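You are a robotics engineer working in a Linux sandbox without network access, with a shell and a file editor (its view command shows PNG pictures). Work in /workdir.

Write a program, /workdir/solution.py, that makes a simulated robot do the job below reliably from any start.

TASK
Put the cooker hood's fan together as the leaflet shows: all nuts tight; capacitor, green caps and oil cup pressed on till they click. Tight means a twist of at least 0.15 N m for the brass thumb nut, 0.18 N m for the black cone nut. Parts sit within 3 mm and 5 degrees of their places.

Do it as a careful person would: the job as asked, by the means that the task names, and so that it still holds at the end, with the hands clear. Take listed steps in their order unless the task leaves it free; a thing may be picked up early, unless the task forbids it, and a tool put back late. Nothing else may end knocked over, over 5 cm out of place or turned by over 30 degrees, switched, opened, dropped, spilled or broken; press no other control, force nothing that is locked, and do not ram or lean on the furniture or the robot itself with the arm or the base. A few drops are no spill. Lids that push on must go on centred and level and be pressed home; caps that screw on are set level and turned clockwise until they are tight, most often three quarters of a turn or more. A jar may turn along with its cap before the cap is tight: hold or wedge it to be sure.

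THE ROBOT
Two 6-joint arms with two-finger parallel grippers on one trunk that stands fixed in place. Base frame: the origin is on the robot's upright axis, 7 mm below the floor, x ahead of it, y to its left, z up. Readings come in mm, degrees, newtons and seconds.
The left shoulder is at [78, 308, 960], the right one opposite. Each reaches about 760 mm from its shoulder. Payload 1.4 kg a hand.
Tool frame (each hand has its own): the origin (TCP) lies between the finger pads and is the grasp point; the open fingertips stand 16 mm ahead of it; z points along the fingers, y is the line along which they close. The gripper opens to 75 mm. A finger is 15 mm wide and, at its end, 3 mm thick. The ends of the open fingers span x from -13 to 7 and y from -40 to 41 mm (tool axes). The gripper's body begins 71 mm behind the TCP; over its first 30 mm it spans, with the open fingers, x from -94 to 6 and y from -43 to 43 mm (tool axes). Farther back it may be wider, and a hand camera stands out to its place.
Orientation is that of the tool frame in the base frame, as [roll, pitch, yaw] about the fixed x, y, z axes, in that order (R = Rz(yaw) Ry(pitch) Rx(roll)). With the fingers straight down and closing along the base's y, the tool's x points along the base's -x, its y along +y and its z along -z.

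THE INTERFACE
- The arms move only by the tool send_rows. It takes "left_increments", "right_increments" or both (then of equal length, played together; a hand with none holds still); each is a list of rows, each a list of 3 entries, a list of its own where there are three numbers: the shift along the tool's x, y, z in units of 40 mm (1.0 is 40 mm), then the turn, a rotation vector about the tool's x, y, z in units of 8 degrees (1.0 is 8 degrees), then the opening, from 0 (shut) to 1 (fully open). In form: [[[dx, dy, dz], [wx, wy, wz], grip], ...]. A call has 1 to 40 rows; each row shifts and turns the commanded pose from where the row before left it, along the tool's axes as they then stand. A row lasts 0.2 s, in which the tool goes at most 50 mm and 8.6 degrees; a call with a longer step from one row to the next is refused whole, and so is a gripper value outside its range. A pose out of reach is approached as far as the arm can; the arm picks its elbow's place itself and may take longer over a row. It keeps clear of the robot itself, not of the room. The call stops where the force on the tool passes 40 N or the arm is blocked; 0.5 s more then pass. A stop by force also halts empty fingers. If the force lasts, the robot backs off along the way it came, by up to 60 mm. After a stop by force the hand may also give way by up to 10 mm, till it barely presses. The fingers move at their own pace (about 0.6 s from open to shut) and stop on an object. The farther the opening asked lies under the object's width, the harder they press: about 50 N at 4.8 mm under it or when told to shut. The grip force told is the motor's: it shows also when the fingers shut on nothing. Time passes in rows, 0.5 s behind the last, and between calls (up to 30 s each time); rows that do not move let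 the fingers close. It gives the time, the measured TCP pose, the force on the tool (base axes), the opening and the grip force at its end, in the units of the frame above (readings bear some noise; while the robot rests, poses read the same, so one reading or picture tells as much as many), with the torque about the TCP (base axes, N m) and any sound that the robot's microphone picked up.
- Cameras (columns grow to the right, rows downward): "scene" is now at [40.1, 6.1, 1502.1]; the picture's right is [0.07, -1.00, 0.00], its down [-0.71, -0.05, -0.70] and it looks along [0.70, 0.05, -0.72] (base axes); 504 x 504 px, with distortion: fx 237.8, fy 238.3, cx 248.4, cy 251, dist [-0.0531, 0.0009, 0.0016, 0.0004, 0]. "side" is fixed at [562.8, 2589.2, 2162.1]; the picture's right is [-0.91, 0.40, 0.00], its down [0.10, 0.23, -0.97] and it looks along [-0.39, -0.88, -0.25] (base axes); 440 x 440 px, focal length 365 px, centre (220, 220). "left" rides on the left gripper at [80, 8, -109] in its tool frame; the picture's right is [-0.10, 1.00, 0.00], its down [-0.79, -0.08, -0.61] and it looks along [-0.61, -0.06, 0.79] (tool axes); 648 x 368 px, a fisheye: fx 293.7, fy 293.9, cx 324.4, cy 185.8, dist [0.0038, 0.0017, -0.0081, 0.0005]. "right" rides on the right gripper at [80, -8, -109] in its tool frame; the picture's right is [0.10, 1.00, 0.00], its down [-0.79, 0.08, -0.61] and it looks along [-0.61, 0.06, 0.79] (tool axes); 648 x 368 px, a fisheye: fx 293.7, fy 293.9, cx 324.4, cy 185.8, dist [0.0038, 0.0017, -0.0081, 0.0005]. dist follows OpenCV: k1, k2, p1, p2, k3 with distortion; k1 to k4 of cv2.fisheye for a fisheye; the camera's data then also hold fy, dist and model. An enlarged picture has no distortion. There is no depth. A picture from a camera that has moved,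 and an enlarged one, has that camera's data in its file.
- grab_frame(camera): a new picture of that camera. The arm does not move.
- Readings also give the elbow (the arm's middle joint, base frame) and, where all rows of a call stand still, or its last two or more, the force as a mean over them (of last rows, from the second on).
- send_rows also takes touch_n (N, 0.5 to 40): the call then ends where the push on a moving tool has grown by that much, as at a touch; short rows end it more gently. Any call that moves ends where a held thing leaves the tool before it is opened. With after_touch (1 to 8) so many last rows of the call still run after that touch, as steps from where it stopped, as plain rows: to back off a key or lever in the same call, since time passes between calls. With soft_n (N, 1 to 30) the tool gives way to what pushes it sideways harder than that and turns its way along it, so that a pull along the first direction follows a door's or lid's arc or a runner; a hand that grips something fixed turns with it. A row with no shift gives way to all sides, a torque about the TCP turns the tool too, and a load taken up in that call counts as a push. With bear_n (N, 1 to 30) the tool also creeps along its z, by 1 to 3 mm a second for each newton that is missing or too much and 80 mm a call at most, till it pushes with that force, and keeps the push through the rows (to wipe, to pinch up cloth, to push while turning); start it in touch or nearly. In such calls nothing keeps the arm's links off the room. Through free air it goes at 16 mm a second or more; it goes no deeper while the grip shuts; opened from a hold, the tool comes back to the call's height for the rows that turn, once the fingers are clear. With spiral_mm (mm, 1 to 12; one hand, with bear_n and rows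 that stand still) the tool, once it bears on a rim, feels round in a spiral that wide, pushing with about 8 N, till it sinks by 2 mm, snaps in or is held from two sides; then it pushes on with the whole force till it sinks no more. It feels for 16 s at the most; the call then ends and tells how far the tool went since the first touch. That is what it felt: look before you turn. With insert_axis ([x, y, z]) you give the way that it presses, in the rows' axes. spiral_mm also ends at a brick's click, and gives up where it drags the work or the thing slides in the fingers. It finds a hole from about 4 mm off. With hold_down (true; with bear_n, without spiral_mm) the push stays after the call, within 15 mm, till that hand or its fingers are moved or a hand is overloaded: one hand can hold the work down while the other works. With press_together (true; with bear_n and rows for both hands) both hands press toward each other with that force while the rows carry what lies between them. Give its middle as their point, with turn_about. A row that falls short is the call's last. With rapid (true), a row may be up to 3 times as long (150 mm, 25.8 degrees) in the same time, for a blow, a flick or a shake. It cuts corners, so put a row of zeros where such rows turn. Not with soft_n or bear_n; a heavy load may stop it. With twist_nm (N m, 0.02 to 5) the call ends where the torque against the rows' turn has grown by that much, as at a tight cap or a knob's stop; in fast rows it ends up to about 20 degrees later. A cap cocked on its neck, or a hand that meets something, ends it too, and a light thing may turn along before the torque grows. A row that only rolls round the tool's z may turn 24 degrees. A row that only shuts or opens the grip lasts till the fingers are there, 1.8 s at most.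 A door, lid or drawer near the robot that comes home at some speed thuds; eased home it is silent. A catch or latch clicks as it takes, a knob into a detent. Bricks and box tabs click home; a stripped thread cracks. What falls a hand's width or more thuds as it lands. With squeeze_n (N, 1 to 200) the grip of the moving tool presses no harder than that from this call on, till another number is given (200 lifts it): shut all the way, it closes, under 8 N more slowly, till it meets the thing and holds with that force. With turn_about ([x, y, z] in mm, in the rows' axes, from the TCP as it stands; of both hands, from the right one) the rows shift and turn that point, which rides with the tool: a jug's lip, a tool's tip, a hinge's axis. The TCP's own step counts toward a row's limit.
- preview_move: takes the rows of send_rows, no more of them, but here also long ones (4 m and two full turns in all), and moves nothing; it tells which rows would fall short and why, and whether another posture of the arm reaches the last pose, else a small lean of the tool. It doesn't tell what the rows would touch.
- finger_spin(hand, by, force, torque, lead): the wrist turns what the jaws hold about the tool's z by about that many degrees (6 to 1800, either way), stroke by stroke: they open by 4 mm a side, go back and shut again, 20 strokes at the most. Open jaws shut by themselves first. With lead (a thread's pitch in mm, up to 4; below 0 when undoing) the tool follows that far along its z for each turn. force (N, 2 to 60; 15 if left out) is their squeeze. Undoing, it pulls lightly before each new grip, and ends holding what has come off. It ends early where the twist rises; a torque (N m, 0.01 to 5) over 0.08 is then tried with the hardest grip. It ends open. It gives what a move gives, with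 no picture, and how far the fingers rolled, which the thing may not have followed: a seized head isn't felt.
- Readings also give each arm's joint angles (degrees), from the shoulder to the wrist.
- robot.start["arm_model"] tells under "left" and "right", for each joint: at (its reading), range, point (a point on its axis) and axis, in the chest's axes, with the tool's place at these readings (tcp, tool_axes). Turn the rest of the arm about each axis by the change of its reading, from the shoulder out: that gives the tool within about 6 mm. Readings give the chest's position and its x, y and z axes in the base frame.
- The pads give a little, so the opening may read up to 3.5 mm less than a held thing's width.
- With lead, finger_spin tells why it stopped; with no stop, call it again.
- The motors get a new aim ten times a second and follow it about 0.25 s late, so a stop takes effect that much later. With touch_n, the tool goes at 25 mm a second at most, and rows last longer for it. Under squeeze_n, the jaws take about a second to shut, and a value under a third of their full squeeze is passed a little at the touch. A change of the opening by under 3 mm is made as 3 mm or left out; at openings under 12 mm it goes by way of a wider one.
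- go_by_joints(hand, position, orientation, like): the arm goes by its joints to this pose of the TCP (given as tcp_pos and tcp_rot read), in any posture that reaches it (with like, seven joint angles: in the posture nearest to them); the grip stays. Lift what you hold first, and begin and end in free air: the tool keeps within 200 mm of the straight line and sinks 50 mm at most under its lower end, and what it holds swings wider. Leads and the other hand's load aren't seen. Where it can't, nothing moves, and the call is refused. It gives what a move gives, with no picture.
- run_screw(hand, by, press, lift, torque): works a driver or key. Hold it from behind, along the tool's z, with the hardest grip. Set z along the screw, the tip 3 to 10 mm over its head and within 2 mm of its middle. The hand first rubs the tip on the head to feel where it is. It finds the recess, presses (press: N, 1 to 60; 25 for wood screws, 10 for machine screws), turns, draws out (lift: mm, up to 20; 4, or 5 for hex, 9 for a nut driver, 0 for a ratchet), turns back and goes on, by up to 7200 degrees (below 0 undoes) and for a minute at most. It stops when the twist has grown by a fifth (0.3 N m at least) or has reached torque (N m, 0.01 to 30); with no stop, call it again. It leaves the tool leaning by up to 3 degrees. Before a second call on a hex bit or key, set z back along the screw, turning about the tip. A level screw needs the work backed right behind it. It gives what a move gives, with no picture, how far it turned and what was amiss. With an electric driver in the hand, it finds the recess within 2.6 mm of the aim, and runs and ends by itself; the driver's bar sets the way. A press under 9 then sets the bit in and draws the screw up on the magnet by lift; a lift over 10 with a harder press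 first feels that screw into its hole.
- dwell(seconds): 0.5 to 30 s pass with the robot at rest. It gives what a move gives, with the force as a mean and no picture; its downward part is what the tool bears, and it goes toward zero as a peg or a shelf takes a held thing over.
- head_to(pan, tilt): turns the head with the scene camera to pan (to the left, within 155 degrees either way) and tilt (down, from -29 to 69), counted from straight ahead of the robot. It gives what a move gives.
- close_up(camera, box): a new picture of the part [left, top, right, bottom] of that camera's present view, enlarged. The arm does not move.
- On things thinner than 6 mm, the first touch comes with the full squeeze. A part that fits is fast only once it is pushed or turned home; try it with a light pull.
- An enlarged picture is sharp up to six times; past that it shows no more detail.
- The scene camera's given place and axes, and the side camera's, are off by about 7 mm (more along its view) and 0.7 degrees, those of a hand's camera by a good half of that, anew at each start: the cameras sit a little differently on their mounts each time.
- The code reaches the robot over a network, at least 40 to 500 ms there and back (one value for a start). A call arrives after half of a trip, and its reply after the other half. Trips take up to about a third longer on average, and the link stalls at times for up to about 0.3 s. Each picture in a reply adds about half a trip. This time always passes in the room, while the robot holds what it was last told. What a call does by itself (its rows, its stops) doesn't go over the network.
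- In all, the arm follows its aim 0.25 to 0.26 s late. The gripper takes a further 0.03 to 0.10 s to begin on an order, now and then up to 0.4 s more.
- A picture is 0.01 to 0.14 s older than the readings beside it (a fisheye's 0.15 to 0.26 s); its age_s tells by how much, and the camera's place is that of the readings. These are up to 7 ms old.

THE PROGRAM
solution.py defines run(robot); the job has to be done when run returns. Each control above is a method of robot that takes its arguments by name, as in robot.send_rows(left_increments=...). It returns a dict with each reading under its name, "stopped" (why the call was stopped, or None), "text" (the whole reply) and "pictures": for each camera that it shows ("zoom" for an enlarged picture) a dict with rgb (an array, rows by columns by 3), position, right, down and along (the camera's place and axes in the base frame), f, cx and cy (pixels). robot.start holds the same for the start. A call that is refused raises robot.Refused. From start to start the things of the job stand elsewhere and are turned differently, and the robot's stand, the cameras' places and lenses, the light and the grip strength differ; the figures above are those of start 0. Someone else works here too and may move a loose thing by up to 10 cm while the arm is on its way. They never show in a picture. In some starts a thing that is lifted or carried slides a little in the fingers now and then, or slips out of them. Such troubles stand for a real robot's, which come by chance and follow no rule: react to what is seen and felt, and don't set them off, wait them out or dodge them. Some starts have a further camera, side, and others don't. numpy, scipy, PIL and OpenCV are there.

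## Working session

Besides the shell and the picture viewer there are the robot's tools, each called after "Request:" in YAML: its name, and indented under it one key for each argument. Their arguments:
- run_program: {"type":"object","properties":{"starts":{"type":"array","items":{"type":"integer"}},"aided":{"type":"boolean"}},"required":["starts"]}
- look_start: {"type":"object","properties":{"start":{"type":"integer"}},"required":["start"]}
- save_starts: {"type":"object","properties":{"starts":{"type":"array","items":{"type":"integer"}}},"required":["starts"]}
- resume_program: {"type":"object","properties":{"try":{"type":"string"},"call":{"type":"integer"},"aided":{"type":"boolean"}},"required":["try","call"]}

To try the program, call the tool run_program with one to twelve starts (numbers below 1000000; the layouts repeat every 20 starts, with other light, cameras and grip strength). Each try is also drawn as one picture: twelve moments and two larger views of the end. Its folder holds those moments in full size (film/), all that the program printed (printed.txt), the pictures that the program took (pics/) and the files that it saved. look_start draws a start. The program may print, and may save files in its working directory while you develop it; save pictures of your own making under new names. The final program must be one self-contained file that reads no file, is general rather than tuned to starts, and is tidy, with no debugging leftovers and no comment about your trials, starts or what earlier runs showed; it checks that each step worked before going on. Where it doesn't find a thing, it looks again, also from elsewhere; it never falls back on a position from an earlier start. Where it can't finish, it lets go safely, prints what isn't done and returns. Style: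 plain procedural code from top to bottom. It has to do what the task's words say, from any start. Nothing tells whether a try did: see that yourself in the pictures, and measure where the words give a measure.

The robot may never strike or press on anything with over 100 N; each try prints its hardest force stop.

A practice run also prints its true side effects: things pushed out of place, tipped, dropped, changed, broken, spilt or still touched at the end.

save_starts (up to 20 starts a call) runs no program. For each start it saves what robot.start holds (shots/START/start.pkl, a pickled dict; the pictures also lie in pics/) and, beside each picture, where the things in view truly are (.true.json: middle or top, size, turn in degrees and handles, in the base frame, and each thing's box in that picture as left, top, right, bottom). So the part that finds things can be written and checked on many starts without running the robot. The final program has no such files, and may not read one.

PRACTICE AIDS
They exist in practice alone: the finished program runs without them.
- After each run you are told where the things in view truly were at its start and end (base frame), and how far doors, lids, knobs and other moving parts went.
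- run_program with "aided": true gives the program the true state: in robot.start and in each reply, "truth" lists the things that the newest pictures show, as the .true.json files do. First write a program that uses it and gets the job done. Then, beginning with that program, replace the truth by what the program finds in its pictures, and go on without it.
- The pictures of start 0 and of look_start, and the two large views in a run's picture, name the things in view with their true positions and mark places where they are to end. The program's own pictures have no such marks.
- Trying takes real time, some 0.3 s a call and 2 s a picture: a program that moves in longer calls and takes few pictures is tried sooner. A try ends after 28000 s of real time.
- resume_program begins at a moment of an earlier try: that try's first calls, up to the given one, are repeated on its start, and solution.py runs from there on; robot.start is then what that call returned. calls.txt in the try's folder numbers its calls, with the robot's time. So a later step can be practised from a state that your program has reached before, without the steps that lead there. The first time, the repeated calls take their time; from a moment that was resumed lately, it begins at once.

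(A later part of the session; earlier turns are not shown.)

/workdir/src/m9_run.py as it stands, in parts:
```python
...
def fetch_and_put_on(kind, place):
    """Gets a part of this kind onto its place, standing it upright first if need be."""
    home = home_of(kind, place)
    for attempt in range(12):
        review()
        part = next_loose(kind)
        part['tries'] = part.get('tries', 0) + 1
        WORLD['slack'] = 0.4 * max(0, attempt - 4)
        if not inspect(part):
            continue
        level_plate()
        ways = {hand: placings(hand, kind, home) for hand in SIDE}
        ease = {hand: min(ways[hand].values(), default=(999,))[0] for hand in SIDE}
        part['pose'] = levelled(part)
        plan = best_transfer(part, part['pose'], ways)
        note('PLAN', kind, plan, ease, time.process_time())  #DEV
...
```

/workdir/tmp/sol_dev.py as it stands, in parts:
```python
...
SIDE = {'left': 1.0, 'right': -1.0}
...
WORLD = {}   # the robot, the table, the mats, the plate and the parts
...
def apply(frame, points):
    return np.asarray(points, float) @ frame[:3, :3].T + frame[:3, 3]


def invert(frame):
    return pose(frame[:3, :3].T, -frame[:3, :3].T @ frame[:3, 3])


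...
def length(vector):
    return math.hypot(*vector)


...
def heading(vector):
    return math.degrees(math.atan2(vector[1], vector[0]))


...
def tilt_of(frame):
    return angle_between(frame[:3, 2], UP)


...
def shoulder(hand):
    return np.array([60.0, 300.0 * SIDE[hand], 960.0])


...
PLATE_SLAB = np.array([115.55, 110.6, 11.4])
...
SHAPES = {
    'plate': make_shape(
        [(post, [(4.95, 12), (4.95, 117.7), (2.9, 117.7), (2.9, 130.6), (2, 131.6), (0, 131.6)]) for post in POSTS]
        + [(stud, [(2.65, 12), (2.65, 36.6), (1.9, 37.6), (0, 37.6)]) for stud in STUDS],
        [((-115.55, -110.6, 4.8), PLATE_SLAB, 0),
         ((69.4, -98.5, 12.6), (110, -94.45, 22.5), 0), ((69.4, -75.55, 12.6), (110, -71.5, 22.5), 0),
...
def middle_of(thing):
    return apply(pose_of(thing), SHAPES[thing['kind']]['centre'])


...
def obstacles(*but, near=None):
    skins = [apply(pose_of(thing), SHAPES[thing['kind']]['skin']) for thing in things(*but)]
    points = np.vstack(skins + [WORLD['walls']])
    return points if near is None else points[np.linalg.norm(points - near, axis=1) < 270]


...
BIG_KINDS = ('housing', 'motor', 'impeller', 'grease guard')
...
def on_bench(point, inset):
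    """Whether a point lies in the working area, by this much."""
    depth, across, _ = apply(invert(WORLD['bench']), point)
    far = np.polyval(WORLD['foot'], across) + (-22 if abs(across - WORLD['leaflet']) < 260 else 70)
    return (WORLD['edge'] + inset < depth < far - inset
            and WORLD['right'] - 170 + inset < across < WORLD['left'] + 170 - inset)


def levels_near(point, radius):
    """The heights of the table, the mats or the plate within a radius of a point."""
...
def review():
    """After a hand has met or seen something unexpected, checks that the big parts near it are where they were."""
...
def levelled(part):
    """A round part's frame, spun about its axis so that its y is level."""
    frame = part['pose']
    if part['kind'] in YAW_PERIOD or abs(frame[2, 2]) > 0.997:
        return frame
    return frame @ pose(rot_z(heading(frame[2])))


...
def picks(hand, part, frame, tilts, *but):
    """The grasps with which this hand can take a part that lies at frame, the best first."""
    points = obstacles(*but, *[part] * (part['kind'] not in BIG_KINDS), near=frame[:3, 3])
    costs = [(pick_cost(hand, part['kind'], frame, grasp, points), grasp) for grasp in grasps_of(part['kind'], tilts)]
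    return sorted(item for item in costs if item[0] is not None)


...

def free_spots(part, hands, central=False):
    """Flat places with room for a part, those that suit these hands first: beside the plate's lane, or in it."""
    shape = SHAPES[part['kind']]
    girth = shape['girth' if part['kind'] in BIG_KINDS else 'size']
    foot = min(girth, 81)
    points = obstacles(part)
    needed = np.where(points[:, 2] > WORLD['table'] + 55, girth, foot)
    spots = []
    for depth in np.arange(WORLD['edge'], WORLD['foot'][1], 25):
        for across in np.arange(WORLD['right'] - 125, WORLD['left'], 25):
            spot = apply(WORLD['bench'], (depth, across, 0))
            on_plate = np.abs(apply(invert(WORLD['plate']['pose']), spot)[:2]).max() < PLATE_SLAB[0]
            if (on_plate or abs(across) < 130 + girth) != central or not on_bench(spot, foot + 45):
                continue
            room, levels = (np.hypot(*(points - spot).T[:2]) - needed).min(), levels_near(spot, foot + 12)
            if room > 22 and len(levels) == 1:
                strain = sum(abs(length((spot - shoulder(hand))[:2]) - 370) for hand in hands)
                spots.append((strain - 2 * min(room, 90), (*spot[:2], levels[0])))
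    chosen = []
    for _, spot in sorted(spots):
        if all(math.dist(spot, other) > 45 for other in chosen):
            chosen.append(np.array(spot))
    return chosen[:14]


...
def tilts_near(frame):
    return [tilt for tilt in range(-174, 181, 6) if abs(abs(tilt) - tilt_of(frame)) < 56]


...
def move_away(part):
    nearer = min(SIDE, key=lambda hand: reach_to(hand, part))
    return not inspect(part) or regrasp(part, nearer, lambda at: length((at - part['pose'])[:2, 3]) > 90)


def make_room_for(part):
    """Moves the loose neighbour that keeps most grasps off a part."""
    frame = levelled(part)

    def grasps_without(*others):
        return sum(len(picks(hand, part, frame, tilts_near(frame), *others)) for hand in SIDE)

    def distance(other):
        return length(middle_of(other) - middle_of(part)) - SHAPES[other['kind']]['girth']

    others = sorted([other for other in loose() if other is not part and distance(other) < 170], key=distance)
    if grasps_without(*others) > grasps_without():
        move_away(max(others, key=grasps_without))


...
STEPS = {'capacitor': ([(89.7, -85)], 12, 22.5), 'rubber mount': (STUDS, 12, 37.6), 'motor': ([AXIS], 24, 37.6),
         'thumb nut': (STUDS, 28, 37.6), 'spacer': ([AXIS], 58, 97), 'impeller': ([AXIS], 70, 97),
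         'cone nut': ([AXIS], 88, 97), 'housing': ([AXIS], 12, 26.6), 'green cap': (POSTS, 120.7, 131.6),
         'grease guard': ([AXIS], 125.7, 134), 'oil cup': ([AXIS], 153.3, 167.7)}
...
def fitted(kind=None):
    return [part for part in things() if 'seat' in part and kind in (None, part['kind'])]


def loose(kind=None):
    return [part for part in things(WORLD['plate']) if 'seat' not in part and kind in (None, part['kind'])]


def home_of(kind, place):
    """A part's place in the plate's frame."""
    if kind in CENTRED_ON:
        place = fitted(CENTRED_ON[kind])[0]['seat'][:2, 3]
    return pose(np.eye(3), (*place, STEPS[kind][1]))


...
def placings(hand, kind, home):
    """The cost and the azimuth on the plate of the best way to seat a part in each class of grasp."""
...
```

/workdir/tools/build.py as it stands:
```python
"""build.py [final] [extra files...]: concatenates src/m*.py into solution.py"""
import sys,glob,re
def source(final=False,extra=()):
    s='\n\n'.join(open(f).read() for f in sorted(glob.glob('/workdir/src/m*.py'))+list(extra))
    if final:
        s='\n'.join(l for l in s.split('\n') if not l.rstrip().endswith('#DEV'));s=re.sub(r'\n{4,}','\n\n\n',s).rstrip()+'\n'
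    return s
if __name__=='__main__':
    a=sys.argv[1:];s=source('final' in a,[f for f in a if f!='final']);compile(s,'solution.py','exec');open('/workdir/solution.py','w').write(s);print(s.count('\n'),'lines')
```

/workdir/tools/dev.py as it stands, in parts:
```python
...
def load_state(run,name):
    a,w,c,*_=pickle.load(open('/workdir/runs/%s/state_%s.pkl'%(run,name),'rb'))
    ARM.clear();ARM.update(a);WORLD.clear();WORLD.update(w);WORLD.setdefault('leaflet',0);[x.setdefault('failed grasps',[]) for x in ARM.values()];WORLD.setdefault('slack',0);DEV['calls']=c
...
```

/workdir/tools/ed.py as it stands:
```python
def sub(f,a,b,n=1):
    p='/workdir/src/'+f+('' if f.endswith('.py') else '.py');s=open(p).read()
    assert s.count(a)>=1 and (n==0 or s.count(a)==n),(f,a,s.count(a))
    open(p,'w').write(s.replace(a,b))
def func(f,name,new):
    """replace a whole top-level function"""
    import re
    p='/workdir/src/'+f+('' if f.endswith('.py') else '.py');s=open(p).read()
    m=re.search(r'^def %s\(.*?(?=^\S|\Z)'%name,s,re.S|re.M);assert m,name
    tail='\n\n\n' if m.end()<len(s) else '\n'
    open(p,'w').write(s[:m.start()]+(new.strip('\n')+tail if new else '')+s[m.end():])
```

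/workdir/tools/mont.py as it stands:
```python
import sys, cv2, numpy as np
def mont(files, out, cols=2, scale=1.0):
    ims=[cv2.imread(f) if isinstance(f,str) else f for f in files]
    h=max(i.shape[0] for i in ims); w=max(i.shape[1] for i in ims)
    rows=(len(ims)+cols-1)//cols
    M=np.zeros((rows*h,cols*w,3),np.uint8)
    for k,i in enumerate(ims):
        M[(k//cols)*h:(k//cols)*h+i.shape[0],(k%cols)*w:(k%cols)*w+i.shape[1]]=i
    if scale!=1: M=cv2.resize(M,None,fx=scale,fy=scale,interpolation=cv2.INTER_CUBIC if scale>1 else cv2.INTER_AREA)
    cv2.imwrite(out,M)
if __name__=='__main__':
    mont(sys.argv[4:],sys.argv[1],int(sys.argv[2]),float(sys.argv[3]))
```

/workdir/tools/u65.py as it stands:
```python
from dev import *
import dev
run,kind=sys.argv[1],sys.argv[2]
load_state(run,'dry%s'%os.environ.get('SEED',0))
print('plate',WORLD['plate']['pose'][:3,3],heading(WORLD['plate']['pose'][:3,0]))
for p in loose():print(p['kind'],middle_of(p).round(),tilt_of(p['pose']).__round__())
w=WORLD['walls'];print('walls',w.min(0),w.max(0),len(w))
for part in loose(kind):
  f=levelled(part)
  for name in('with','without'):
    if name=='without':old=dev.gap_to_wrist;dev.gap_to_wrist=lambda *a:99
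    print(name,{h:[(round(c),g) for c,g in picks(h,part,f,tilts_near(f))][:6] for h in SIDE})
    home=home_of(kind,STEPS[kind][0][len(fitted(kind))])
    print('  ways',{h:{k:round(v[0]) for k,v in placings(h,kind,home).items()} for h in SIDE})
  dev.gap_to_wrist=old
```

```bash
cd /workdir; cat src/m7_find.py
```

```text
# ------------------------------------------------------------ finding parts

# For each kind: how many there are, its colour, and the height and radius of its coloured patch.
LOOKS = {'housing': (1, 'slate', 100, 78), 'motor': (1, 'blue', 20, 26), 'impeller': (1, 'grey', 15, 62),
         'grease guard': (1, 'grey', 14, 52), 'oil cup': (1, 'brown', 15, 23), 'capacitor': (1, 'grey', 9, 18),
         'cone nut': (1, 'black', 13, 14), 'spacer': (1, 'white', 8, 9), 'thumb nut': (3, 'brass', 11, 11),
         'rubber mount': (3, 'red', 7, 10), 'green cap': (3, 'green', 9, 8)}
BIG_KINDS = ('housing', 'motor', 'impeller', 'grease guard')
YAW_PERIOD = {'housing': 360, 'motor': 120, 'capacitor': 180}    # all other parts are round
TUBE_BORES = {'rubber mount': 3.5, 'spacer': 4.4}     # their two ends differ by a countersink alone


def share_of(views, colour, *heights):
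    """For each cell of the grid, the share of the views that see this colour there."""
    total, weights = 0, 1e-7
    for view in views:
        eye, image = view['camera'][:3, 3], likeness(view, colour)
        nearness = 1 / (np.square(GRID[:, :1, 0] - eye[0]) + np.square(GRID[:1, :, 1] - eye[1]) + 200 ** 2)
        total += nearness * np.min([from_above(view, image, height) for height in heights], axis=0)
        weights += nearness * from_above(view, view['free'][::2, ::2], heights[0])
    return total / weights


def span_of(values, least):
    """The range that these coordinates of a filled rectangle cover."""
    edges = np.arange(values.min() - 4, values.max() + 5)
    counts = np.convolve(np.histogram(values, edges)[0], np.ones(3), 'same')
    full = np.flatnonzero(counts > least * np.percentile(counts, 80))
    return edges[full[0]] + 0.5, edges[full[-1]] + 0.5


def map_table(views):
    """Finds the mats, the table's near edge and the foot of the leaflet."""
    table = WORLD['table']
    cells = np.dstack([GRID, np.full(GRID.shape[:2], table)])
    wood = share_of(views, 'wood', table)
    patches = []
    for colour in ('yellow', 'orange'):
        mask = share_of(views, colour, table + MAT_HEIGHT, table + 3) > 0.15 + 0.5 * wood
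        _, labels, stats, _ = cv2.connectedComponentsWithStats(cv2.morphologyEx(np.uint8(mask), cv2.MORPH_OPEN, disc(2)))
        if len(stats) < 2:
            raise RuntimeError('the %s mat was not found' % colour)
        patches.append(cells[labels == 1 + stats[1:, cv2.CC_STAT_AREA].argmax()])
    yaw = (cv2.minAreaRect(np.vstack(patches)[:, :2].astype(np.float32))[2] + 45) % 90 - 45
    bench = pose(rot_z(yaw), WORLD['plate']['pose'][:3, 3])
    spans = np.array([[span_of(values, 0.23) for values in apply(invert(bench), patch).T[:2]] for patch in patches])
    WORLD['mats'] = [(bench @ pose(np.eye(3), np.r_[span.mean(axis=1), 0]), np.r_[np.ptp(span, axis=1) / 2, MAT_HEIGHT])
                     for span in spans]
    right, left = spans[:, 1].min(), spans[:, 1].max()
    depth, across, _ = apply(invert(bench), cells[wood > 0.35]).T
    edge = span_of(depth[(depth < 0) & (np.abs(across) < 140)], 0.4)[0]
    depth, across, _ = apply(invert(bench), cells[share_of(views, 'grey', table) > 0.35]).T
    feet = [np.percentile(np.r_[depth[(depth > 160) & (np.abs(across - y) < 20)], 330], 3) for y in (-80, 0, 80)]
    foot = np.polyfit((-80, 0, 80), feet, 1)
    ends = span_of(np.r_[across[(np.abs(depth - np.polyval(foot, across) - 35) < 20) & (np.abs(across) < 260)], 0], 0.5)
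    leaflet = [(np.polyval(foot, y) + 0.2 * z, y, z) for y in np.linspace(*ends, 24) for z in range(0, 280, 15)]
    sides = [(x, y, z) for x in range(-300, 300, 20) for y in (left + 240, right - 270) for z in range(0, 100, 20)]
    WORLD.update(bench=bench, edge=edge, right=right, left=left, foot=foot, leaflet=np.mean(ends),
                 walls=apply(bench, leaflet + sides))
    note('table', yaw, spans.ravel(), WORLD['mats'][0][1], WORLD['mats'][1][1], edge, foot, np.array(ends))  #DEV


def on_bench(point, inset):
    """Whether a point lies in the working area, by this much."""
    depth, across, _ = apply(invert(WORLD['bench']), point)
    far = np.polyval(WORLD['foot'], across) + (-22 if abs(across - WORLD['leaflet']) < 260 else 70)
    return (WORLD['edge'] + inset < depth < far - inset
            and WORLD['right'] - 170 + inset < across < WORLD['left'] + 170 - inset)


def levels_near(point, radius):
    """The heights of the table, the mats or the plate within a radius of a point."""
    points = point + radius * np.vstack([circle(2, 1), np.zeros(3)])
    heights = np.zeros(len(points))
    for frame, corner in slabs():
        heights[(np.abs(apply(invert(frame), points)) < corner)[:, :2].all(axis=1)] = corner[2]
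    return WORLD['table'] + np.unique(heights)


def resting_turns(kind, leaning):
    """The ways in which a part may stand or lie, and also lean if it is at a mat's edge."""
    if kind in BIG_KINDS:
        yaws = [rot_z(yaw) for yaw in range(0, YAW_PERIOD.get(kind, 1), 6)]
        return yaws + [rot_z(yaw) @ rot_x(tilt) @ rot_z(-yaw)
                       for tilt, step in ((6, 45), (11, 20)) for yaw in range(0, 360, step) if leaning]
    if kind == 'capacitor':
        tilts = [(0, 0), (90, 0)] + [(72, 0), (108, 0), (90, 18), (90, -18)] * leaning
        return [rot_z(yaw) @ rot_y(pitch) @ rot_x(roll) for yaw in range(0, 180, 10) for roll, pitch in tilts]
    rings = [(0, 360), (90, 22.5), (180, 360)] + [(14, 60), (28, 45), (152, 45), (166, 60)] * leaning
    return [rot_z(yaw) @ rot_x(tilt) for tilt, step in rings for yaw in np.arange(0, 360, step)
            if tilt < 90 or kind not in TUBE_BORES or tilt + yaw / 180 < 91]


def resting_height(kind, turn):
    """How high a part's middle is over what it rests on."""
    return -((SHAPES[kind]['skin'] - SHAPES[kind]['centre']) @ turn[2]).min()


def has_its_colour(view, kind, frame, blockers):
    """Whether enough of a part would show at this pose, and the picture has its colour there."""
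    shape = SHAPES[kind]
    points = apply(frame, 0.2 * shape['centre'] + 0.8 * shape['skin'])
    shown = ~is_hidden(view, points, blockers)
    columns, rows = (project(view, points[shown]) // 2).astype(int).T
    return shown.mean() > 0.3 and likeness(view, LOOKS[kind][1])[rows, columns].mean() > 0.04


def locate(view, kind, middle, sway, blockers):
    """Finds how a part lies whose middle is within some sway mm of this point."""
    model, centre, eye = model_of(kind), SHAPES[kind]['centre'], view['camera'][:3, 3]
    size = SHAPES[kind]['size'] * view['focal'] / length(middle - eye)
    widths = [width for width in (7, 5, 3.5, 2.5, 1.7, 1.2, 1) if width < max(2, size / 12)]
    levels = levels_near(middle, SHAPES[kind]['size'] + sway)
    lean = 4 if kind in BIG_KINDS else 12
    cases = [(level, False, spread(sway, sway, 1, 0.6, 0.6, 12)) for level in levels]
    cases.append((levels[0], True, spread(sway, sway, 3, lean, lean, 12)))
    fits = []
    for level, leaning, doubt in cases:
        guesses = []
        for turn in resting_turns(kind, leaning):
            point = eye + (middle - eye) * (level + resting_height(kind, turn) - eye[2]) / (middle - eye)[2]
            guesses.append(align(view, model, pose(turn, point - turn @ centre), doubt, blockers))
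        for guess, _ in sorted(guesses, key=lambda guess: -guess[1])[:4]:
            found = fit(view, model, guess, doubt, blockers, guess, widths)
            beneath = levels_near(apply(found['pose'], centre), SHAPES[kind]['girth'] + 3 if leaning else 2)
            likely = len(beneath) > 1 if leaning else level in beneath
            fits.append((found['support'] * (0.92 if leaning else 1) * (1 if likely else 0.7), found))
    found = max(fits, key=lambda item: item[0])[1]
    others = []
    if kind == 'housing':       # one lug may have been taken for another
        frames = [found['pose'] @ pose(rot_z(a - b)) for a, b in itertools.permutations(POST_ANGLES, 2)]
        others = [fit(view, model, frame, found['doubt'] + spread(1, 1, 1, 0.5, 0.5, 3), blockers, frame, widths)
                  for frame in frames + [found['pose']]]
    elif kind in BIG_KINDS and found['score'] < 0.66:       # or one ring for another
        turns = [rot_z(yaw) @ rot_x(tilt) @ rot_z(-yaw) for tilt in (4, 9) for yaw in range(0, 360, 45)]
        others = [fit(view, model, turned_about(found['pose'], apply(found['pose'], centre), turn),
                      spread(3, 3, 3, 4, 4, 4), blockers, widths=widths) for turn in turns]
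    return max([found] + others, key=lambda other: other['support'])


def clear_views(views, point, radius, blockers):
    """The views that show a ball in space best, the nearest first."""
    ball = point + radius * np.vstack([np.eye(3), -np.eye(3)[:2], np.zeros(3)])
    return sorted([view for view in views if is_free(view, project(view, ball)).sum() > 2],
                  key=lambda view: length(point - view['camera'][:3, 3]) + 150 * is_hidden(view, ball, blockers).sum())


def is_taken(point):
    """Whether a known part lies there."""
    return any(length((point - middle_of(part))[:2]) < LOOKS[part['kind']][3] + 4
               or np.hypot(*(apply(pose_of(part), SHAPES[part['kind']]['skin']) - point).T[:2]).min() < 9.5 * (part['kind'] == 'motor')
               for part in things(WORLD['plate']))


def candidates(views, kind):
    """Places where a patch of this kind's colour and size shows, the clearest first."""
    _, colour, height, radius = LOOKS[kind]
    share = share_of(views, colour, WORLD['table'] + 6 + height).astype(np.float32)
    kernels = [disc(round(radius * scale / GRID_STEP)) for scale in (1, 1.8)]
    inner, outer = [cv2.filter2D(share, -1, kernel / kernel.sum()) for kernel in kernels]
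    evidence = inner - (1.2 if colour == 'grey' else 1) * outer
    least = 0.025 if kind == 'oil cup' else 0.07        # the ground shows through the cup
    peaks = np.argwhere(evidence >= np.maximum(cv2.dilate(evidence, np.ones((radius + 1,) * 2, np.uint8)), least))
    places = [(evidence[tuple(cell)], np.r_[GRID[tuple(cell)], WORLD['table'] + 6 + height]) for cell in peaks]
    places.sort(key=lambda place: -place[0])
    return [(strength, point) for strength, point in places if on_bench(point, 0) and not is_taken(point)]


def examine(views, kind, point):
    """Fits a part at a candidate's place in the best view, and scores it in the next ones too."""
    blockers = [(SHAPES[thing['kind']], pose_of(thing)) for thing in things() if thing['kind'] in BIG_KINDS]
    views = clear_views(views, point, LOOKS[kind][3], blockers)[:3]
    if not views:
        return None, 0.0
    middle = np.r_[point[:2], WORLD['table'] + 8 + SHAPES[kind]['centre'][2]] if kind in BIG_KINDS else point
    sway = 3 + LOOKS[kind][3] / 6
    found = locate(views[0], kind, middle, sway, blockers)
    if kind in BIG_KINDS and found['score'] < 0.6:
        middle = apply(locate(views[0], kind, middle, 2.2 * sway, blockers)['pose'], SHAPES[kind]['centre'])
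        found = max(found, locate(views[0], kind, middle, sway / 2, blockers), key=lambda other: other['support'])
    scores = [found['score']]
    coloured = has_its_colour(views[0], kind, found['pose'], blockers)
    for view in views[1:]:
        found = fit(view, model_of(kind), found['pose'], found['doubt'] + spread(1.5, 1.5, 1.5, 1, 1, 1), blockers,
                    widths=(2.5, 1.5, 1))
        scores.append(found['score'])
    for view in views:
        view.pop('gradients', None)
    DEV['examined'] = views[-1], scores  #DEV
    return {'kind': kind, 'pose': found['pose']}, coloured * np.mean(scores)


def least_score(kind):
    """The share of a part's edges that must show for it to count as seen."""
    return {'thumb nut': 0.41, 'cone nut': 0.45, 'spacer': 0.62}.get(kind, 0.5) - 0.04 * min(WORLD['slack'], 1.5)


def find_parts(views, kind):
    """Adds the parts of a kind that are not yet known and that these views show."""
    missing = LOOKS[kind][0] - sum(part['kind'] == kind for part in WORLD['parts'])
    if not missing:
        return
    finds = []
    for rank, (strength, point) in enumerate(candidates(views, kind)[:missing + 7]):
        if rank > missing + 1 and sum(worth > 0.95 for worth, _ in finds) >= missing:
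            break
        part, score = examine(views, kind, point)
        note('candidate', kind, point.round(), strength, score, part and tilt_of(part['pose']))  #DEV
        if score > least_score(kind) - 0.05 and score + strength > 0.6:
            finds.append((score + strength, part))
    for _, part in sorted(finds, key=lambda find: -find[0]):
        if missing and not is_taken(part['pose'][:3, 3]):
            WORLD['parts'].append(part)
            missing -= 1


def survey(roll):
    """Pictures of the table from high above, with the wrists rolled sideways by this much."""
    plate, views = WORLD['plate']['pose'][:3, 3], []
    for hand in ('right', 'left'):
        if not park():
            raise RuntimeError('an arm has no clear way back')
        ends = [-SIDE[hand] * heading(point - shoulder(hand)) for point in (plate, (400, plate[1] + SIDE[hand] * 500, 0))]
        for reach, count in (((-25, 112, 82), 3), ((10, 75, 82), 4), ((38, 44, 82), 4)):
            for slew in np.linspace(*ends, count):
                swing_to(hand, [slew + 0.8 * roll, *reach, 90 + roll, 0])
                views.append(take_view(hand, (FISHEYE_CENTRE[0], 0), 150))
            ends.reverse()
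    return views


def take_stock(views):
    for kind in LOOKS:
        find_parts(views, kind)


def go_and_look(hand, point, distance, *but):
    """Brings the hand's camera to a clear view of a point, from about this far."""
    points, blockers = obstacles(), blockers_for(hand, *but)
    ball = point + 12 * np.vstack([np.eye(3), -np.eye(3)[:2]])

    def cost(q):
        eye = (tool_at(hand, q) @ CAMERA_MOUNT[hand])[:3, 3]
        hidden = sum(hidden_by(shape, at, ball, eye).sum() for shape, at in blockers)
        return length(eye - point) + 60 * hidden + 2 * abs(angle_between(eye - point, UP) - 38) + 0.3 * abs(q[5])

    options = [q for q in viewpoints(hand, point, distance, distance + 170, 40)
               if clearance(hand, tool_at(hand, q), 75, points) > 24]
    return any(travel(hand, q) for q in sorted(options, key=cost)[:3])


def read_label(view, frame):
    """Turns a lying capacitor's frame so that its top is the end that the print lies nearer to."""
    face = np.sign(frame[2, 1])
    x, z = np.meshgrid(*[np.arange(-14.5, 14.6, 0.25)] * 2)
    pixels = project(view, apply(frame, np.dstack([x, np.full(x.shape, 9 * face), z + 17])))
    image = cv2.remap(view['rgb'].mean(axis=2), pixels.astype(np.float32), None, cv2.INTER_LINEAR)
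    ink = cv2.morphologyEx(cv2.GaussianBlur(image, (0, 0), 1.5), cv2.MORPH_TOPHAT, disc(9))
    ink = ink > 0.5 * np.percentile(ink, 97)
    offset = np.array([x[ink].mean(), z[ink].mean()])
    note('label', offset, ink.mean())  #DEV
    quarter = round(math.degrees(math.atan2(*offset)) / 90)
    return frame @ turned_about(np.eye(4), SHAPES['capacitor']['centre'], rot_y(90 * quarter))


def read_ends(view, part, frame):
    """Turns a tube's frame so that its foot is the countersunk end, going by this look and the earlier ones."""
    centre = SHAPES[part['kind']]['centre']
    evidence = part.get('evidence', 0.01) * frame[:3, 2] @ part['pose'][:3, 2]
    slant = unit(apply(invert(frame), view['camera'][:3, 3]) - centre)[2]
    radii = TUBE_BORES[part['kind']] + np.array([[0.55], [1.8], [2.55]])
    pixels = project(view, apply(frame, circle(10, 1)[:, None] * radii + (1 + np.sign(slant)) * centre))
    pixels = pixels[is_free(view, pixels).all(axis=1)].astype(np.float32)
    if len(pixels) > 30 and abs(slant) > 0.18:
        image = np.log(cv2.GaussianBlur(view['rgb'].mean(axis=2), (0, 0), 1.2) + 8)
        inner, outer = np.abs(np.diff(cv2.remap(image, pixels, None, cv2.INTER_LINEAR))).mean(axis=0)
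        evidence -= np.sign(slant) * (inner - outer - 0.12)
        note('ends', inner, outer, slant, evidence); DEV['ends'] = inner, outer, slant  #DEV
    part['evidence'] = abs(evidence)
    return frame if evidence >= 0 else frame @ turned_about(np.eye(4), centre, rot_x(180))


def inspect(part):
    """Takes a close look at how a loose part lies, and tells whether it is still there."""
    kind, middle = part['kind'], middle_of(part)
    size = SHAPES[kind]['size']
    hands = sorted(SIDE, key=lambda hand: reach_to(hand, part))
    hand = next((hand for hand in hands if go_and_look(hand, middle, 150 + 1.5 * size, part)), hands[0])
    view, blockers = photograph(hand, middle, 1.1 * size + 22), blockers_for(hand, part)
    found = locate(view, kind, middle, 5, blockers)
    if kind == 'capacitor' and abs(found['pose'][2, 1]) > 0.7:
        frame = read_label(view, found['pose'])
        found = fit(view, model_of(kind), frame, found['doubt'] + spread(1, 1, 0.5, 1, 1, 1), blockers, frame, (7, 4, 2, 1))
    note('inspect', kind, hand, view['n'], found['score'], tilt_of(found['pose']), middle_of({'kind': kind, 'pose': found['pose']}) - middle)  #DEV
    show(view, 'inspect %.2f' % found['score'], (model_of(kind), found['pose'], blockers))  #DEV
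    if found['score'] > least_score(kind) and has_its_colour(view, kind, found['pose'], blockers):
        part['pose'] = read_ends(view, part, found['pose']) if kind in TUBE_BORES else found['pose']
        part['doubt'] = found['doubt']
        return True
    WORLD['surprise'] = middle
    look_again(hand, part)
    return False


def look_again(hand, part):
    """Forgets where a part was, and looks for it round that place."""
    kind, middle = part['kind'], middle_of(part)
    size, views = SHAPES[kind]['size'], []
    WORLD['parts'] = [other for other in WORLD['parts'] if other is not part]
    known = len(loose(kind))
    for offsets in ([(0, -50), (0, 0), (0, 50)], [(-80, 50), (-80, -50), (80, -50), (80, 50)]):
        for offset in offsets:
            point = np.r_[middle[:2] + offset, WORLD['table']]
            go_and_look(hand, point, 320 + size / 2)
            views.append(photograph(hand, point, 180 + size))
        take_stock(views)
        if len(loose(kind)) > known:
            break


def review():
    """After a hand has met or seen something unexpected, checks that the big parts near it are where they were."""
    point = WORLD['surprise']
    for kind in BIG_KINDS:
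        for part in loose(kind):
            if point is not None and length((middle_of(part) - point)[:2]) < SHAPES[kind]['girth'] + 200:
                inspect(part)
    WORLD['surprise'] = None
```

```bash
cd /workdir/tools; SEED=2 python3 u65.py 045_start151 'green cap' | cut -c1-200; SEED=2 python3 u65.py 045_start142 'rubber mount' | cut -c1-200; sleep 420; tail -n +11 /tmp/mc1.txt /tmp/mc2.txt | cut -c1-420
```

```text
plate [486.72 -27.59 748.08] -97.64716285161961
grease guard [ 658. -464.  778.] 0
oil cup [ 513. -501.  772.] 0
green cap [744. 206. 756.] 0
walls [ 190.85 -797.13  748.08] [ 878.6   688.2  1018.08] 756
with {'left': [], 'right': []}
  ways {'left': {(0, 12, 0): 8, (0, 18, 0): 14, (0, 6, 0): 17, (0, 24, 0): 20, (0, 30, 0): 26, (0, 36, 0): 32, (0, 42, 0): 39, (0, 48, 0): 45, (0, 54, 0): 52, (0, 0, 0): 26, (0, -12, 0): 36, (0, -24, 
without {'left': [], 'right': []}
  ways {'left': {(0, 12, 0): 8, (0, 18, 0): 14, (0, 6, 0): 17, (0, 24, 0): 20, (0, 30, 0): 26, (0, 36, 0): 32, (0, 42, 0): 39, (0, 48, 0): 45, (0, 54, 0): 52, (0, 0, 0): 26, (0, -12, 0): 36, (0, -24, 
plate [455.54 137.32 737.55] -83.72063514191095
housing [497. 540. 809.] 0
motor [ 388. -107.  785.] 0
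impeller [631. -55. 769.] 0
grease guard [ 701. -235.  768.] 1
oil cup [ 514. -342.  760.] 16
cone nut [513. -92. 761.] 1
spacer [ 498. -200.  754.] 0
thumb nut [591. 510. 759.] 90
thumb nut [465. 440. 756.] 0
thumb nut [380. 630. 747.] 1
rubber mount [526. 440. 754.] 0
green cap [389. 323. 756.] 0
green cap [412. 404. 756.] 0
green cap [640. 374. 756.] 0
walls [ 218.31 -605.55  737.55] [ 853.68  871.86 1007.55] 756
with {'left': [], 'right': []}
  ways {'left': {(0, 12, 0): 2, (0, 18, 0): 5, (0, 6, 0): 5, (0, 24, 0): 7, (0, 0, 0): 8, (0, 30, 0): 10, (0, 36, 0): 14, (0, 42, 0): 17, (0, 48, 0): 20, (0, -12, 0): 14, (0, 54, 0): 25, (0, -24, 0): 
without {'left': [], 'right': []}
  ways {'left': {(0, 12, 0): 2, (0, 18, 0): 5, (0, 6, 0): 5, (0, 24, 0): 7, (0, 0, 0): 8, (0, 30, 0): 10, (0, 36, 0): 14, (0, 42, 0): 17, (0, 48, 0): 20, (0, -12, 0): 14, (0, 54, 0): 25, (0, -24, 0): 
==> /tmp/mc1.txt <==
158 [396. 244.] 53s ok 9 ['Sl6/136', 'Sl24/120', 'Sl21/88', 'Sl15/208']
160 [451.  57.] 15s PULL r h32 t48 [-102.  -28.] 5 CAPAC r30 v0 r30 v0 r30 v0 r30 v0 r30 v0 r30 v0 r30 v0 r30 v0 r30 v0 r30 v0 r30 v0 r30 v0 FAIL the capacitor could not be put on
163 [410.  -9.] 70s ok 6 ['Sr15/104', 'Sl18/128', 'Sr21/160', 'Sl15/216']
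164 [415. 186.] 51s ok 9 ['Sl6/136', 'Sl18/112', 'Sr24/104', 'Sl15/216']
165 [404.  65.] 41s PULL r h24 t24 [-28. -13.] 1 CAPAC r84 v90 r60 v0 l42 ; MOUNT l-24 ; l12 ; FAIL the rubber mount could not be put on
166 [402.  81.] 50s ok 5 ['Sl6/136', 'Sl18/128', 'Sr21/152', 'Sl15/216']
167 [465. -60.] 46s ok 6 ['Sr21/96', 'Sl18/120', 'Sr21/160', 'Sr15/216']
171 [487. -28.] 50s PULL l h32 t48 [-60.   4.] 1 CAPAC r102 v90 r60 v0 r12 ; MOUNT l30 ; l12 ; l54 ; MOTOR r18 ; NUT l102 v90 l54 v0 r24 ; Sr24/48 l12 ; Sl18/112 l-48 v12 l18 ; Sr21/160 SPACE r18 ; IMPEL r30 ; NUT r-138 v103 r54 ; Sr21/128 HOUSI l42 ; CAP l-48 v12 r42 ; l24 ; FAIL the green cap could not be put on
173 [431. -45.] 58s ok 9 ['Sr15/104', 'Sl18/120', 'Sr21/160', 'Sr15/208']

==> /tmp/mc2.txt <==
158 [396. 244.] 50s ok 8 ['Sl6/136', 'Sl24/120', 'Sl21/88', 'Sl15/208']
160 [451.  57.] 4s PULL r h32 t48 [-102.  -28.] 5 CAPAC FAIL the capacitor could not be put on
163 [410.  -9.] 64s ok 8 ['Sr15/104', 'Sl18/128', 'Sr21/160', 'Sl15/216']
164 [415. 186.] 49s ok 6 ['Sl6/136', 'Sl18/112', 'Sr24/104', 'Sl15/216']
165 [404.  65.] 55s ok 5 ['Sr15/152', 'Sr18/208', 'Sl18/216', 'Sl15/216']
166 [402.  81.] 60s ok 4 ['Sl6/136', 'Sl18/128', 'Sr21/152', 'Sl15/216']
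167 [465. -60.] 48s ok 7 ['Sr21/96', 'Sl18/120', 'Sr21/160', 'Sr15/216']
171 [487. -28.] 57s l96 v90 PULL l h32 t48 [-60.   4.] 1 CAPAC r102 v90 r-48 v12 r12 ; MOUNT l-48 v12 l30 ; l12 ; l24 ; MOTOR r18 ; NUT l30 ; Sr24/48 l12 ; Sl18/112 l18 ; Sr21/160 SPACE r102 v90 r54 ; IMPEL r30 ; NUT r102 v90 r54 v0 r18 ; Sr21/128 HOUSI FAIL the housing could not be put on
```

```bash
cd /workdir/tools; cat > u65.py <<'EOF'
from dev import *
import dev
run,kind=sys.argv[1],sys.argv[2]
load_state(run,'dry%s'%os.environ.get('SEED',0))
print(run,'plate',WORLD['plate']['pose'][:3,3],heading(WORLD['plate']['pose'][:3,0]))
for part in loose(kind):
  print([(p['kind'],middle_of(p).round().tolist(),round(tilt_of(p['pose']))) for p in loose() if length((middle_of(p)-middle_of(part))[:2])<130+SHAPES[p['kind']]['girth']+SHAPES[kind]['girth']])
  f=levelled(part);print(f[:3,:3].round(2).tolist(),levels_near(middle_of(part),25))
  home=home_of(kind,STEPS[kind][0][len(fitted(kind))])
  print('  ways',{h:{k:round(v[0]) for k,v in list(placings(h,kind,home).items())[:5]} for h in SIDE})
  for sl in(0,2.8):
    WORLD['slack']=sl
    print('slack',sl,{h:[(round(c),g) for c,g in picks(h,part,f,tilts_near(f))][:4] for h in SIDE})
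    print('  alone',{h:len(picks(h,part,f,tilts_near(f),*[o for o in loose() if o is not part])) for h in SIDE})
EOF
SEED=2 python3 u65.py 045_start142 'rubber mount'; SEED=1 python3 u65.py 048_start160 capacitor; SEED=2 python3 u65.py 048_start160 capacitor; SEED=1 python3 u65.py 048_start165 'rubber mount'; SEED=2 python3 u65.py 048_start171 housing; SEED=1 python3 u65.py 048_start171 'green cap'; tail -n +20 /tmp/mc1.txt /tmp/mc2.txt | cut -c1-420
```

```text
045_start142 plate [455.54 137.32 737.55] -83.72063514191095
[('housing', [497.0, 540.0, 809.0], 0), ('thumb nut', [591.0, 510.0, 759.0], 90), ('thumb nut', [465.0, 440.0, 756.0], 0), ('rubber mount', [526.0, 440.0, 754.0], 0), ('green cap', [412.0, 404.0, 756.0], 0), ('green cap', [640.0, 374.0, 756.0], 0)]
[[1.0, -0.0, 0.0], [0.0, 1.0, 0.0], [-0.0, -0.0, 1.0]] [747.55]
  ways {'left': {(0, 12, 0): 2, (0, 18, 0): 5, (0, 6, 0): 5, (0, 24, 0): 7, (0, 0, 0): 8}, 'right': {(0, -12, 0): 32, (0, -24, 0): 34, (0, -36, 0): 39, (0, 18, 0): 3, (0, 24, 0): 6}}
slack 0 {'left': [], 'right': []}
  alone {'left': 152, 'right': 0}
slack 2.8 {'left': [], 'right': []}
  alone {'left': 163, 'right': 0}
048_start160 plate [451.14  57.49 736.31] -83.0992534491794
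[('impeller', [616.0, -174.0, 767.0], 0), ('grease guard', [699.0, -353.0, 766.0], 1), ('capacitor', [728.0, -237.0, 751.0], 89)]
[[0.97, -0.08, 0.21], [0.21, 0.0, -0.98], [0.08, 1.0, 0.02]] [736.31 746.31]
  ways {'left': {(0, 12, 0): 10, (0, 6, 0): 19, (0, 0, 0): 28, (90, 12, 0): 11, (90, 18, 0): 17}, 'right': {(0, -24, 0): 59, (0, -36, 0): 67, (90, 12, 0): 10, (90, 18, 0): 16, (90, 6, 0): 16}}
slack 0 {'left': [], 'right': []}
  alone {'left': 0, 'right': 1}
slack 2.8 {'left': [], 'right': []}
  alone {'left': 0, 'right': 1}
048_start160 plate [451.14  57.49 736.31] -83.0992534491794
[('impeller', [628.0, -141.0, 767.0], 0), ('grease guard', [699.0, -353.0, 766.0], 1), ('capacitor', [766.0, -241.0, 745.0], 90)]
[[0.81, 0.0, -0.59], [-0.59, 0.0, -0.81], [0.0, 1.0, 0.0]] [736.31 746.31]
  ways {'left': {(0, 12, 0): 10, (0, 6, 0): 19, (0, 0, 0): 28, (90, 12, 0): 11, (90, 18, 0): 17}, 'right': {(0, -24, 0): 59, (0, -36, 0): 67, (90, 12, 0): 10, (90, 18, 0): 16, (90, 6, 0): 16}}
slack 0 {'left': [], 'right': []}
  alone {'left': 0, 'right': 0}
slack 2.8 {'left': [], 'right': []}
  alone {'left': 0, 'right': 0}
048_start165 plate [404.44  65.17 733.3 ] 100.95876371984878
[('housing', [393.0, 451.0, 804.0], 0), ('thumb nut', [202.0, 428.0, 742.0], 0), ('thumb nut', [275.0, 432.0, 752.0], 180), ('thumb nut', [267.0, 539.0, 745.0], 12), ('rubber mount', [186.0, 451.0, 739.0], 0)]
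[[0.77, -0.64, 0.0], [0.64, 0.77, 0.0], [0.0, 0.0, 1.0]] [733.3 743.3]
  ways {'left': {(0, -24, 0): 20, (0, -36, 0): 38, (0, 0, 0): 8, (0, -12, 0): 14, (0, 12, 0): 2}, 'right': {(0, 30, 0): 9, (0, 36, 0): 12, (0, 42, 0): 15, (0, 48, 0): 18, (0, 24, 0): 6}}
slack 0 {'left': [], 'right': []}
  alone {'left': 0, 'right': 0}
slack 2.8 {'left': [], 'right': []}
  alone {'left': 0, 'right': 0}
048_start171 plate [486.77 -28.08 748.78] -97.68785149588822
[('housing', [651.0, 324.0, 820.0], 0), ('green cap', [576.0, 212.0, 767.0], 90), ('green cap', [559.0, 227.0, 767.0], 0), ('green cap', [739.0, 207.0, 760.0], 0)]
[[-0.97, -0.24, 0.0], [0.24, -0.97, 0.0], [0.0, 0.0, 1.0]] [758.78]
  ways {'left': {(0, 42, -1): 27, (0, 48, -1): 20, (0, 54, -1): 23, (15, 36, -1): 19, (15, 42, -1): 16}, 'right': {(15, -36, -1): 32, (60, 54, -1): 34, (75, 36, -1): 15, (75, 42, -1): 17, (75, 48, -1): 20}}
slack 0 {'left': [(14, (225, 36, 1)), (14, (150, 36, -1)), (15, (210, 42, -1)), (15, (225, 42, 1))], 'right': []}
  alone {'left': 43, 'right': 0}
slack 2.8 {'left': [(13, (240, 30, 1)), (14, (225, 30, 1)), (14, (210, 36, -1)), (14, (225, 36, 1))], 'right': []}
  alone {'left': 62, 'right': 0}
048_start171 plate [486.77 -28.08 748.78] -97.68785149588822
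[('green cap', [782.0, 281.0, 758.0], 180)]
[[0.18, 0.98, 0.0], [0.98, -0.18, -0.0], [0.0, 0.0, -1.0]] [748.78]
  ways {'left': {(0, 12, 0): 8, (0, 18, 0): 14, (0, 6, 0): 17, (0, 24, 0): 20, (0, 30, 0): 26}, 'right': {(0, -24, 0): 47, (0, -36, 0): 59, (0, 12, 0): 8, (0, 6, 0): 17, (0, 0, 0): 27}}
slack 0 {'left': [], 'right': []}
  alone {'left': 0, 'right': 0}
slack 2.8 {'left': [], 'right': []}
  alone {'left': 0, 'right': 0}
==> /tmp/mc1.txt <==
174 [401. 188.] 52s ok 7 ['Sl6/136', 'Sl24/120', 'Sr24/128', 'Sl15/216']

==> /tmp/mc2.txt <==
```

```bash
cd /workdir/tools; cat > u67.py <<'EOF'
from dev import *
import dev
for run in('048_start171','045_start142'):
  load_state(run,'dry2');kind='housing'
  part=loose(kind)[0];print(SHAPES[kind]['girth'],[(m[:2,3].round(),c.round()) for m,c in WORLD['mats']],WORLD['bench'][:2,3],heading(WORLD['bench'][:3,0]),WORLD['edge'],WORLD['foot'])
  print([s.round().tolist() for s in free_spots(part,{'left'})])
  print([(p['kind'],middle_of(p).round().tolist()) for p in loose() if middle_of(p)[1]>100])
EOF
python3 u67.py; tail -n +21 /tmp/mc1.txt | cut -c1-420;  tail -n +19 /tmp/mc2.txt | cut -c1-420
```

```text
117.6558540829992 [(array([582., 266.]), array([162., 160.,  10.])), (array([ 534., -348.]), array([162., 162.,  10.]))] [546.37 -34.2 ] -4.298461914062501 -189.55557902184933 [ -0.17 226.38]
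[[484.0, -332.0, 759.0], [536.0, -310.0, 759.0], [488.0, -282.0, 759.0], [588.0, -289.0, 759.0], [532.0, -360.0, 759.0]]
[('housing', [651.0, 324.0, 820.0]), ('green cap', [576.0, 212.0, 767.0]), ('green cap', [559.0, 227.0, 767.0]), ('green cap', [739.0, 207.0, 760.0])]
117.6558540829992 [(array([516., 461.]), array([162., 160.,  10.])), (array([ 540., -164.]), array([160., 161.,  10.]))] [545.13 155.93] 2.1955678462982178 -218.31682640191065 [  0.03 207.83]
[]
[('housing', [497.0, 540.0, 809.0]), ('thumb nut', [591.0, 510.0, 759.0]), ('thumb nut', [465.0, 440.0, 756.0]), ('thumb nut', [380.0, 630.0, 747.0]), ('rubber mount', [526.0, 440.0, 754.0]), ('green cap', [389.0, 323.0, 756.0]), ('green cap', [412.0, 404.0, 756.0]), ('green cap', [640.0, 374.0, 756.0])]
175 [418. 182.] 58s ok 10 ['Sl6/136', 'Sl18/112', 'Sr24/104', 'Sl15/216']
176 [480. 107.] 39s ok 5 ['Sl15/96', 'Sl21/112', 'Sl21/192', 'Sl15/216']
179 [403. 182.] 43s ok 3 ['Sl6/136', 'Sl24/120', 'Sr21/128', 'Sl15/216']
173 [431. -45.] 63s ok 11 ['Sr15/104', 'Sl18/120', 'Sr21/160', 'Sr15/208']
174 [401. 188.] 60s ok 9 ['Sl6/136', 'Sl24/120', 'Sr24/128', 'Sl15/216']
175 [418. 182.] 49s ok 8 ['Sl6/136', 'Sl18/112', 'Sr24/104', 'Sl15/216']
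```

```bash
cd /workdir/tools; cat > /tmp/e.py <<'EOF'
from ed import *
func('m8_handle','free_spots','''def free_spots(part, hands, central=False):
    """Flat places with room for a part, those that suit these hands first: beside the plate's lane, or in it."""
    big, spare = part['kind'] in BIG_KINDS, 1 - WORLD['slack'] / 3.3
    girth = SHAPES[part['kind']]['girth' if big else 'size']
    foot = min(girth, 81)
    points = obstacles(part)
    needed = np.where(points[:, 2] > WORLD['table'] + 55, girth, foot)
    spots = []
    for depth in np.arange(WORLD['edge'], WORLD['foot'][1], 25):
        for across in np.arange(WORLD['right'] - 125, WORLD['left'], 25):
            spot = apply(WORLD['bench'], (depth, across, 0))
            on_plate = np.abs(apply(invert(WORLD['plate']['pose']), spot)[:2]).max() < PLATE_SLAB[0]
            if (on_plate or abs(across) < 130 + girth) != central or not on_bench(spot, foot + 45 * spare):
                continue
            room, level = (np.hypot(*(points - spot).T[:2]) - needed).min(), levels_near(spot, foot + 12)[-1]
            if room > 22 * spare and levels_near(spot, (foot + 12) * (0.4 + 0.6 * spare))[0] == level:
                strain = sum(abs(length((spot - shoulder(hand))[:2]) - 370) for hand in hands)
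                spots.append((strain - 2 * min(room, 90), (*spot[:2], level)))
    chosen = []
    for _, spot in sorted(spots):
        if len(chosen) < 14 and all(math.dist(spot, other) > 45 for other in chosen):
            chosen.append(np.array(spot))
    return chosen + [part['pose'][:3, 3]] * int(big and not central and tilt_of(part['pose']) < 1.5)
''')
sub('m8_handle','''    """Moves the loose neighbour that keeps most grasps off a part."""''','''    """Moves a loose neighbour, if possible the one that keeps most grasps off a part."""''')
sub('m8_handle','''        move_away(max(others, key=grasps_without))''','''        any(map(move_away, sorted(others, key=grasps_without, reverse=True)))''')
sub('m9_run','''    for attempt in range(12):
        review()''','''    for attempt in range(16):
        review()''')
sub('m9_run',"WORLD['slack'] = 0.4 * max(0, attempt - 4)","WORLD['slack'] = 0.4 * np.clip(attempt - 4, 0, 7)")
EOF
PYTHONPATH=.:$PYTHONPATH python3 /tmp/e.py; (SEED=2 V=1 python3 u64.py 045_start142 > /tmp/mc1.txt &) ; SEED=2 V=1 python3 u64.py 048_start171; sleep 30; cat /tmp/mc1.txt
```

```text
171 [487. -28.] 52s l96 v90 PULL l h32 t48 [-60.   4.] 1 CAPAC r102 v90 r-48 v12 r12 ; MOUNT l-48 v12 l30 ; l12 ; l24 ; MOTOR r18 ; NUT l30 ; Sr24/48 l12 ; Sl18/112 l18 ; Sr21/160 SPACE r102 v90 r54 ; IMPEL r30 ; NUT r102 v90 r54 v0 r18 ; Sr21/128 HOUSI l36 v0 l48 ; CAP l42 ; l-48 v12 l24 ; l48 ; GUARD r42 ; CUP r24 ;
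```

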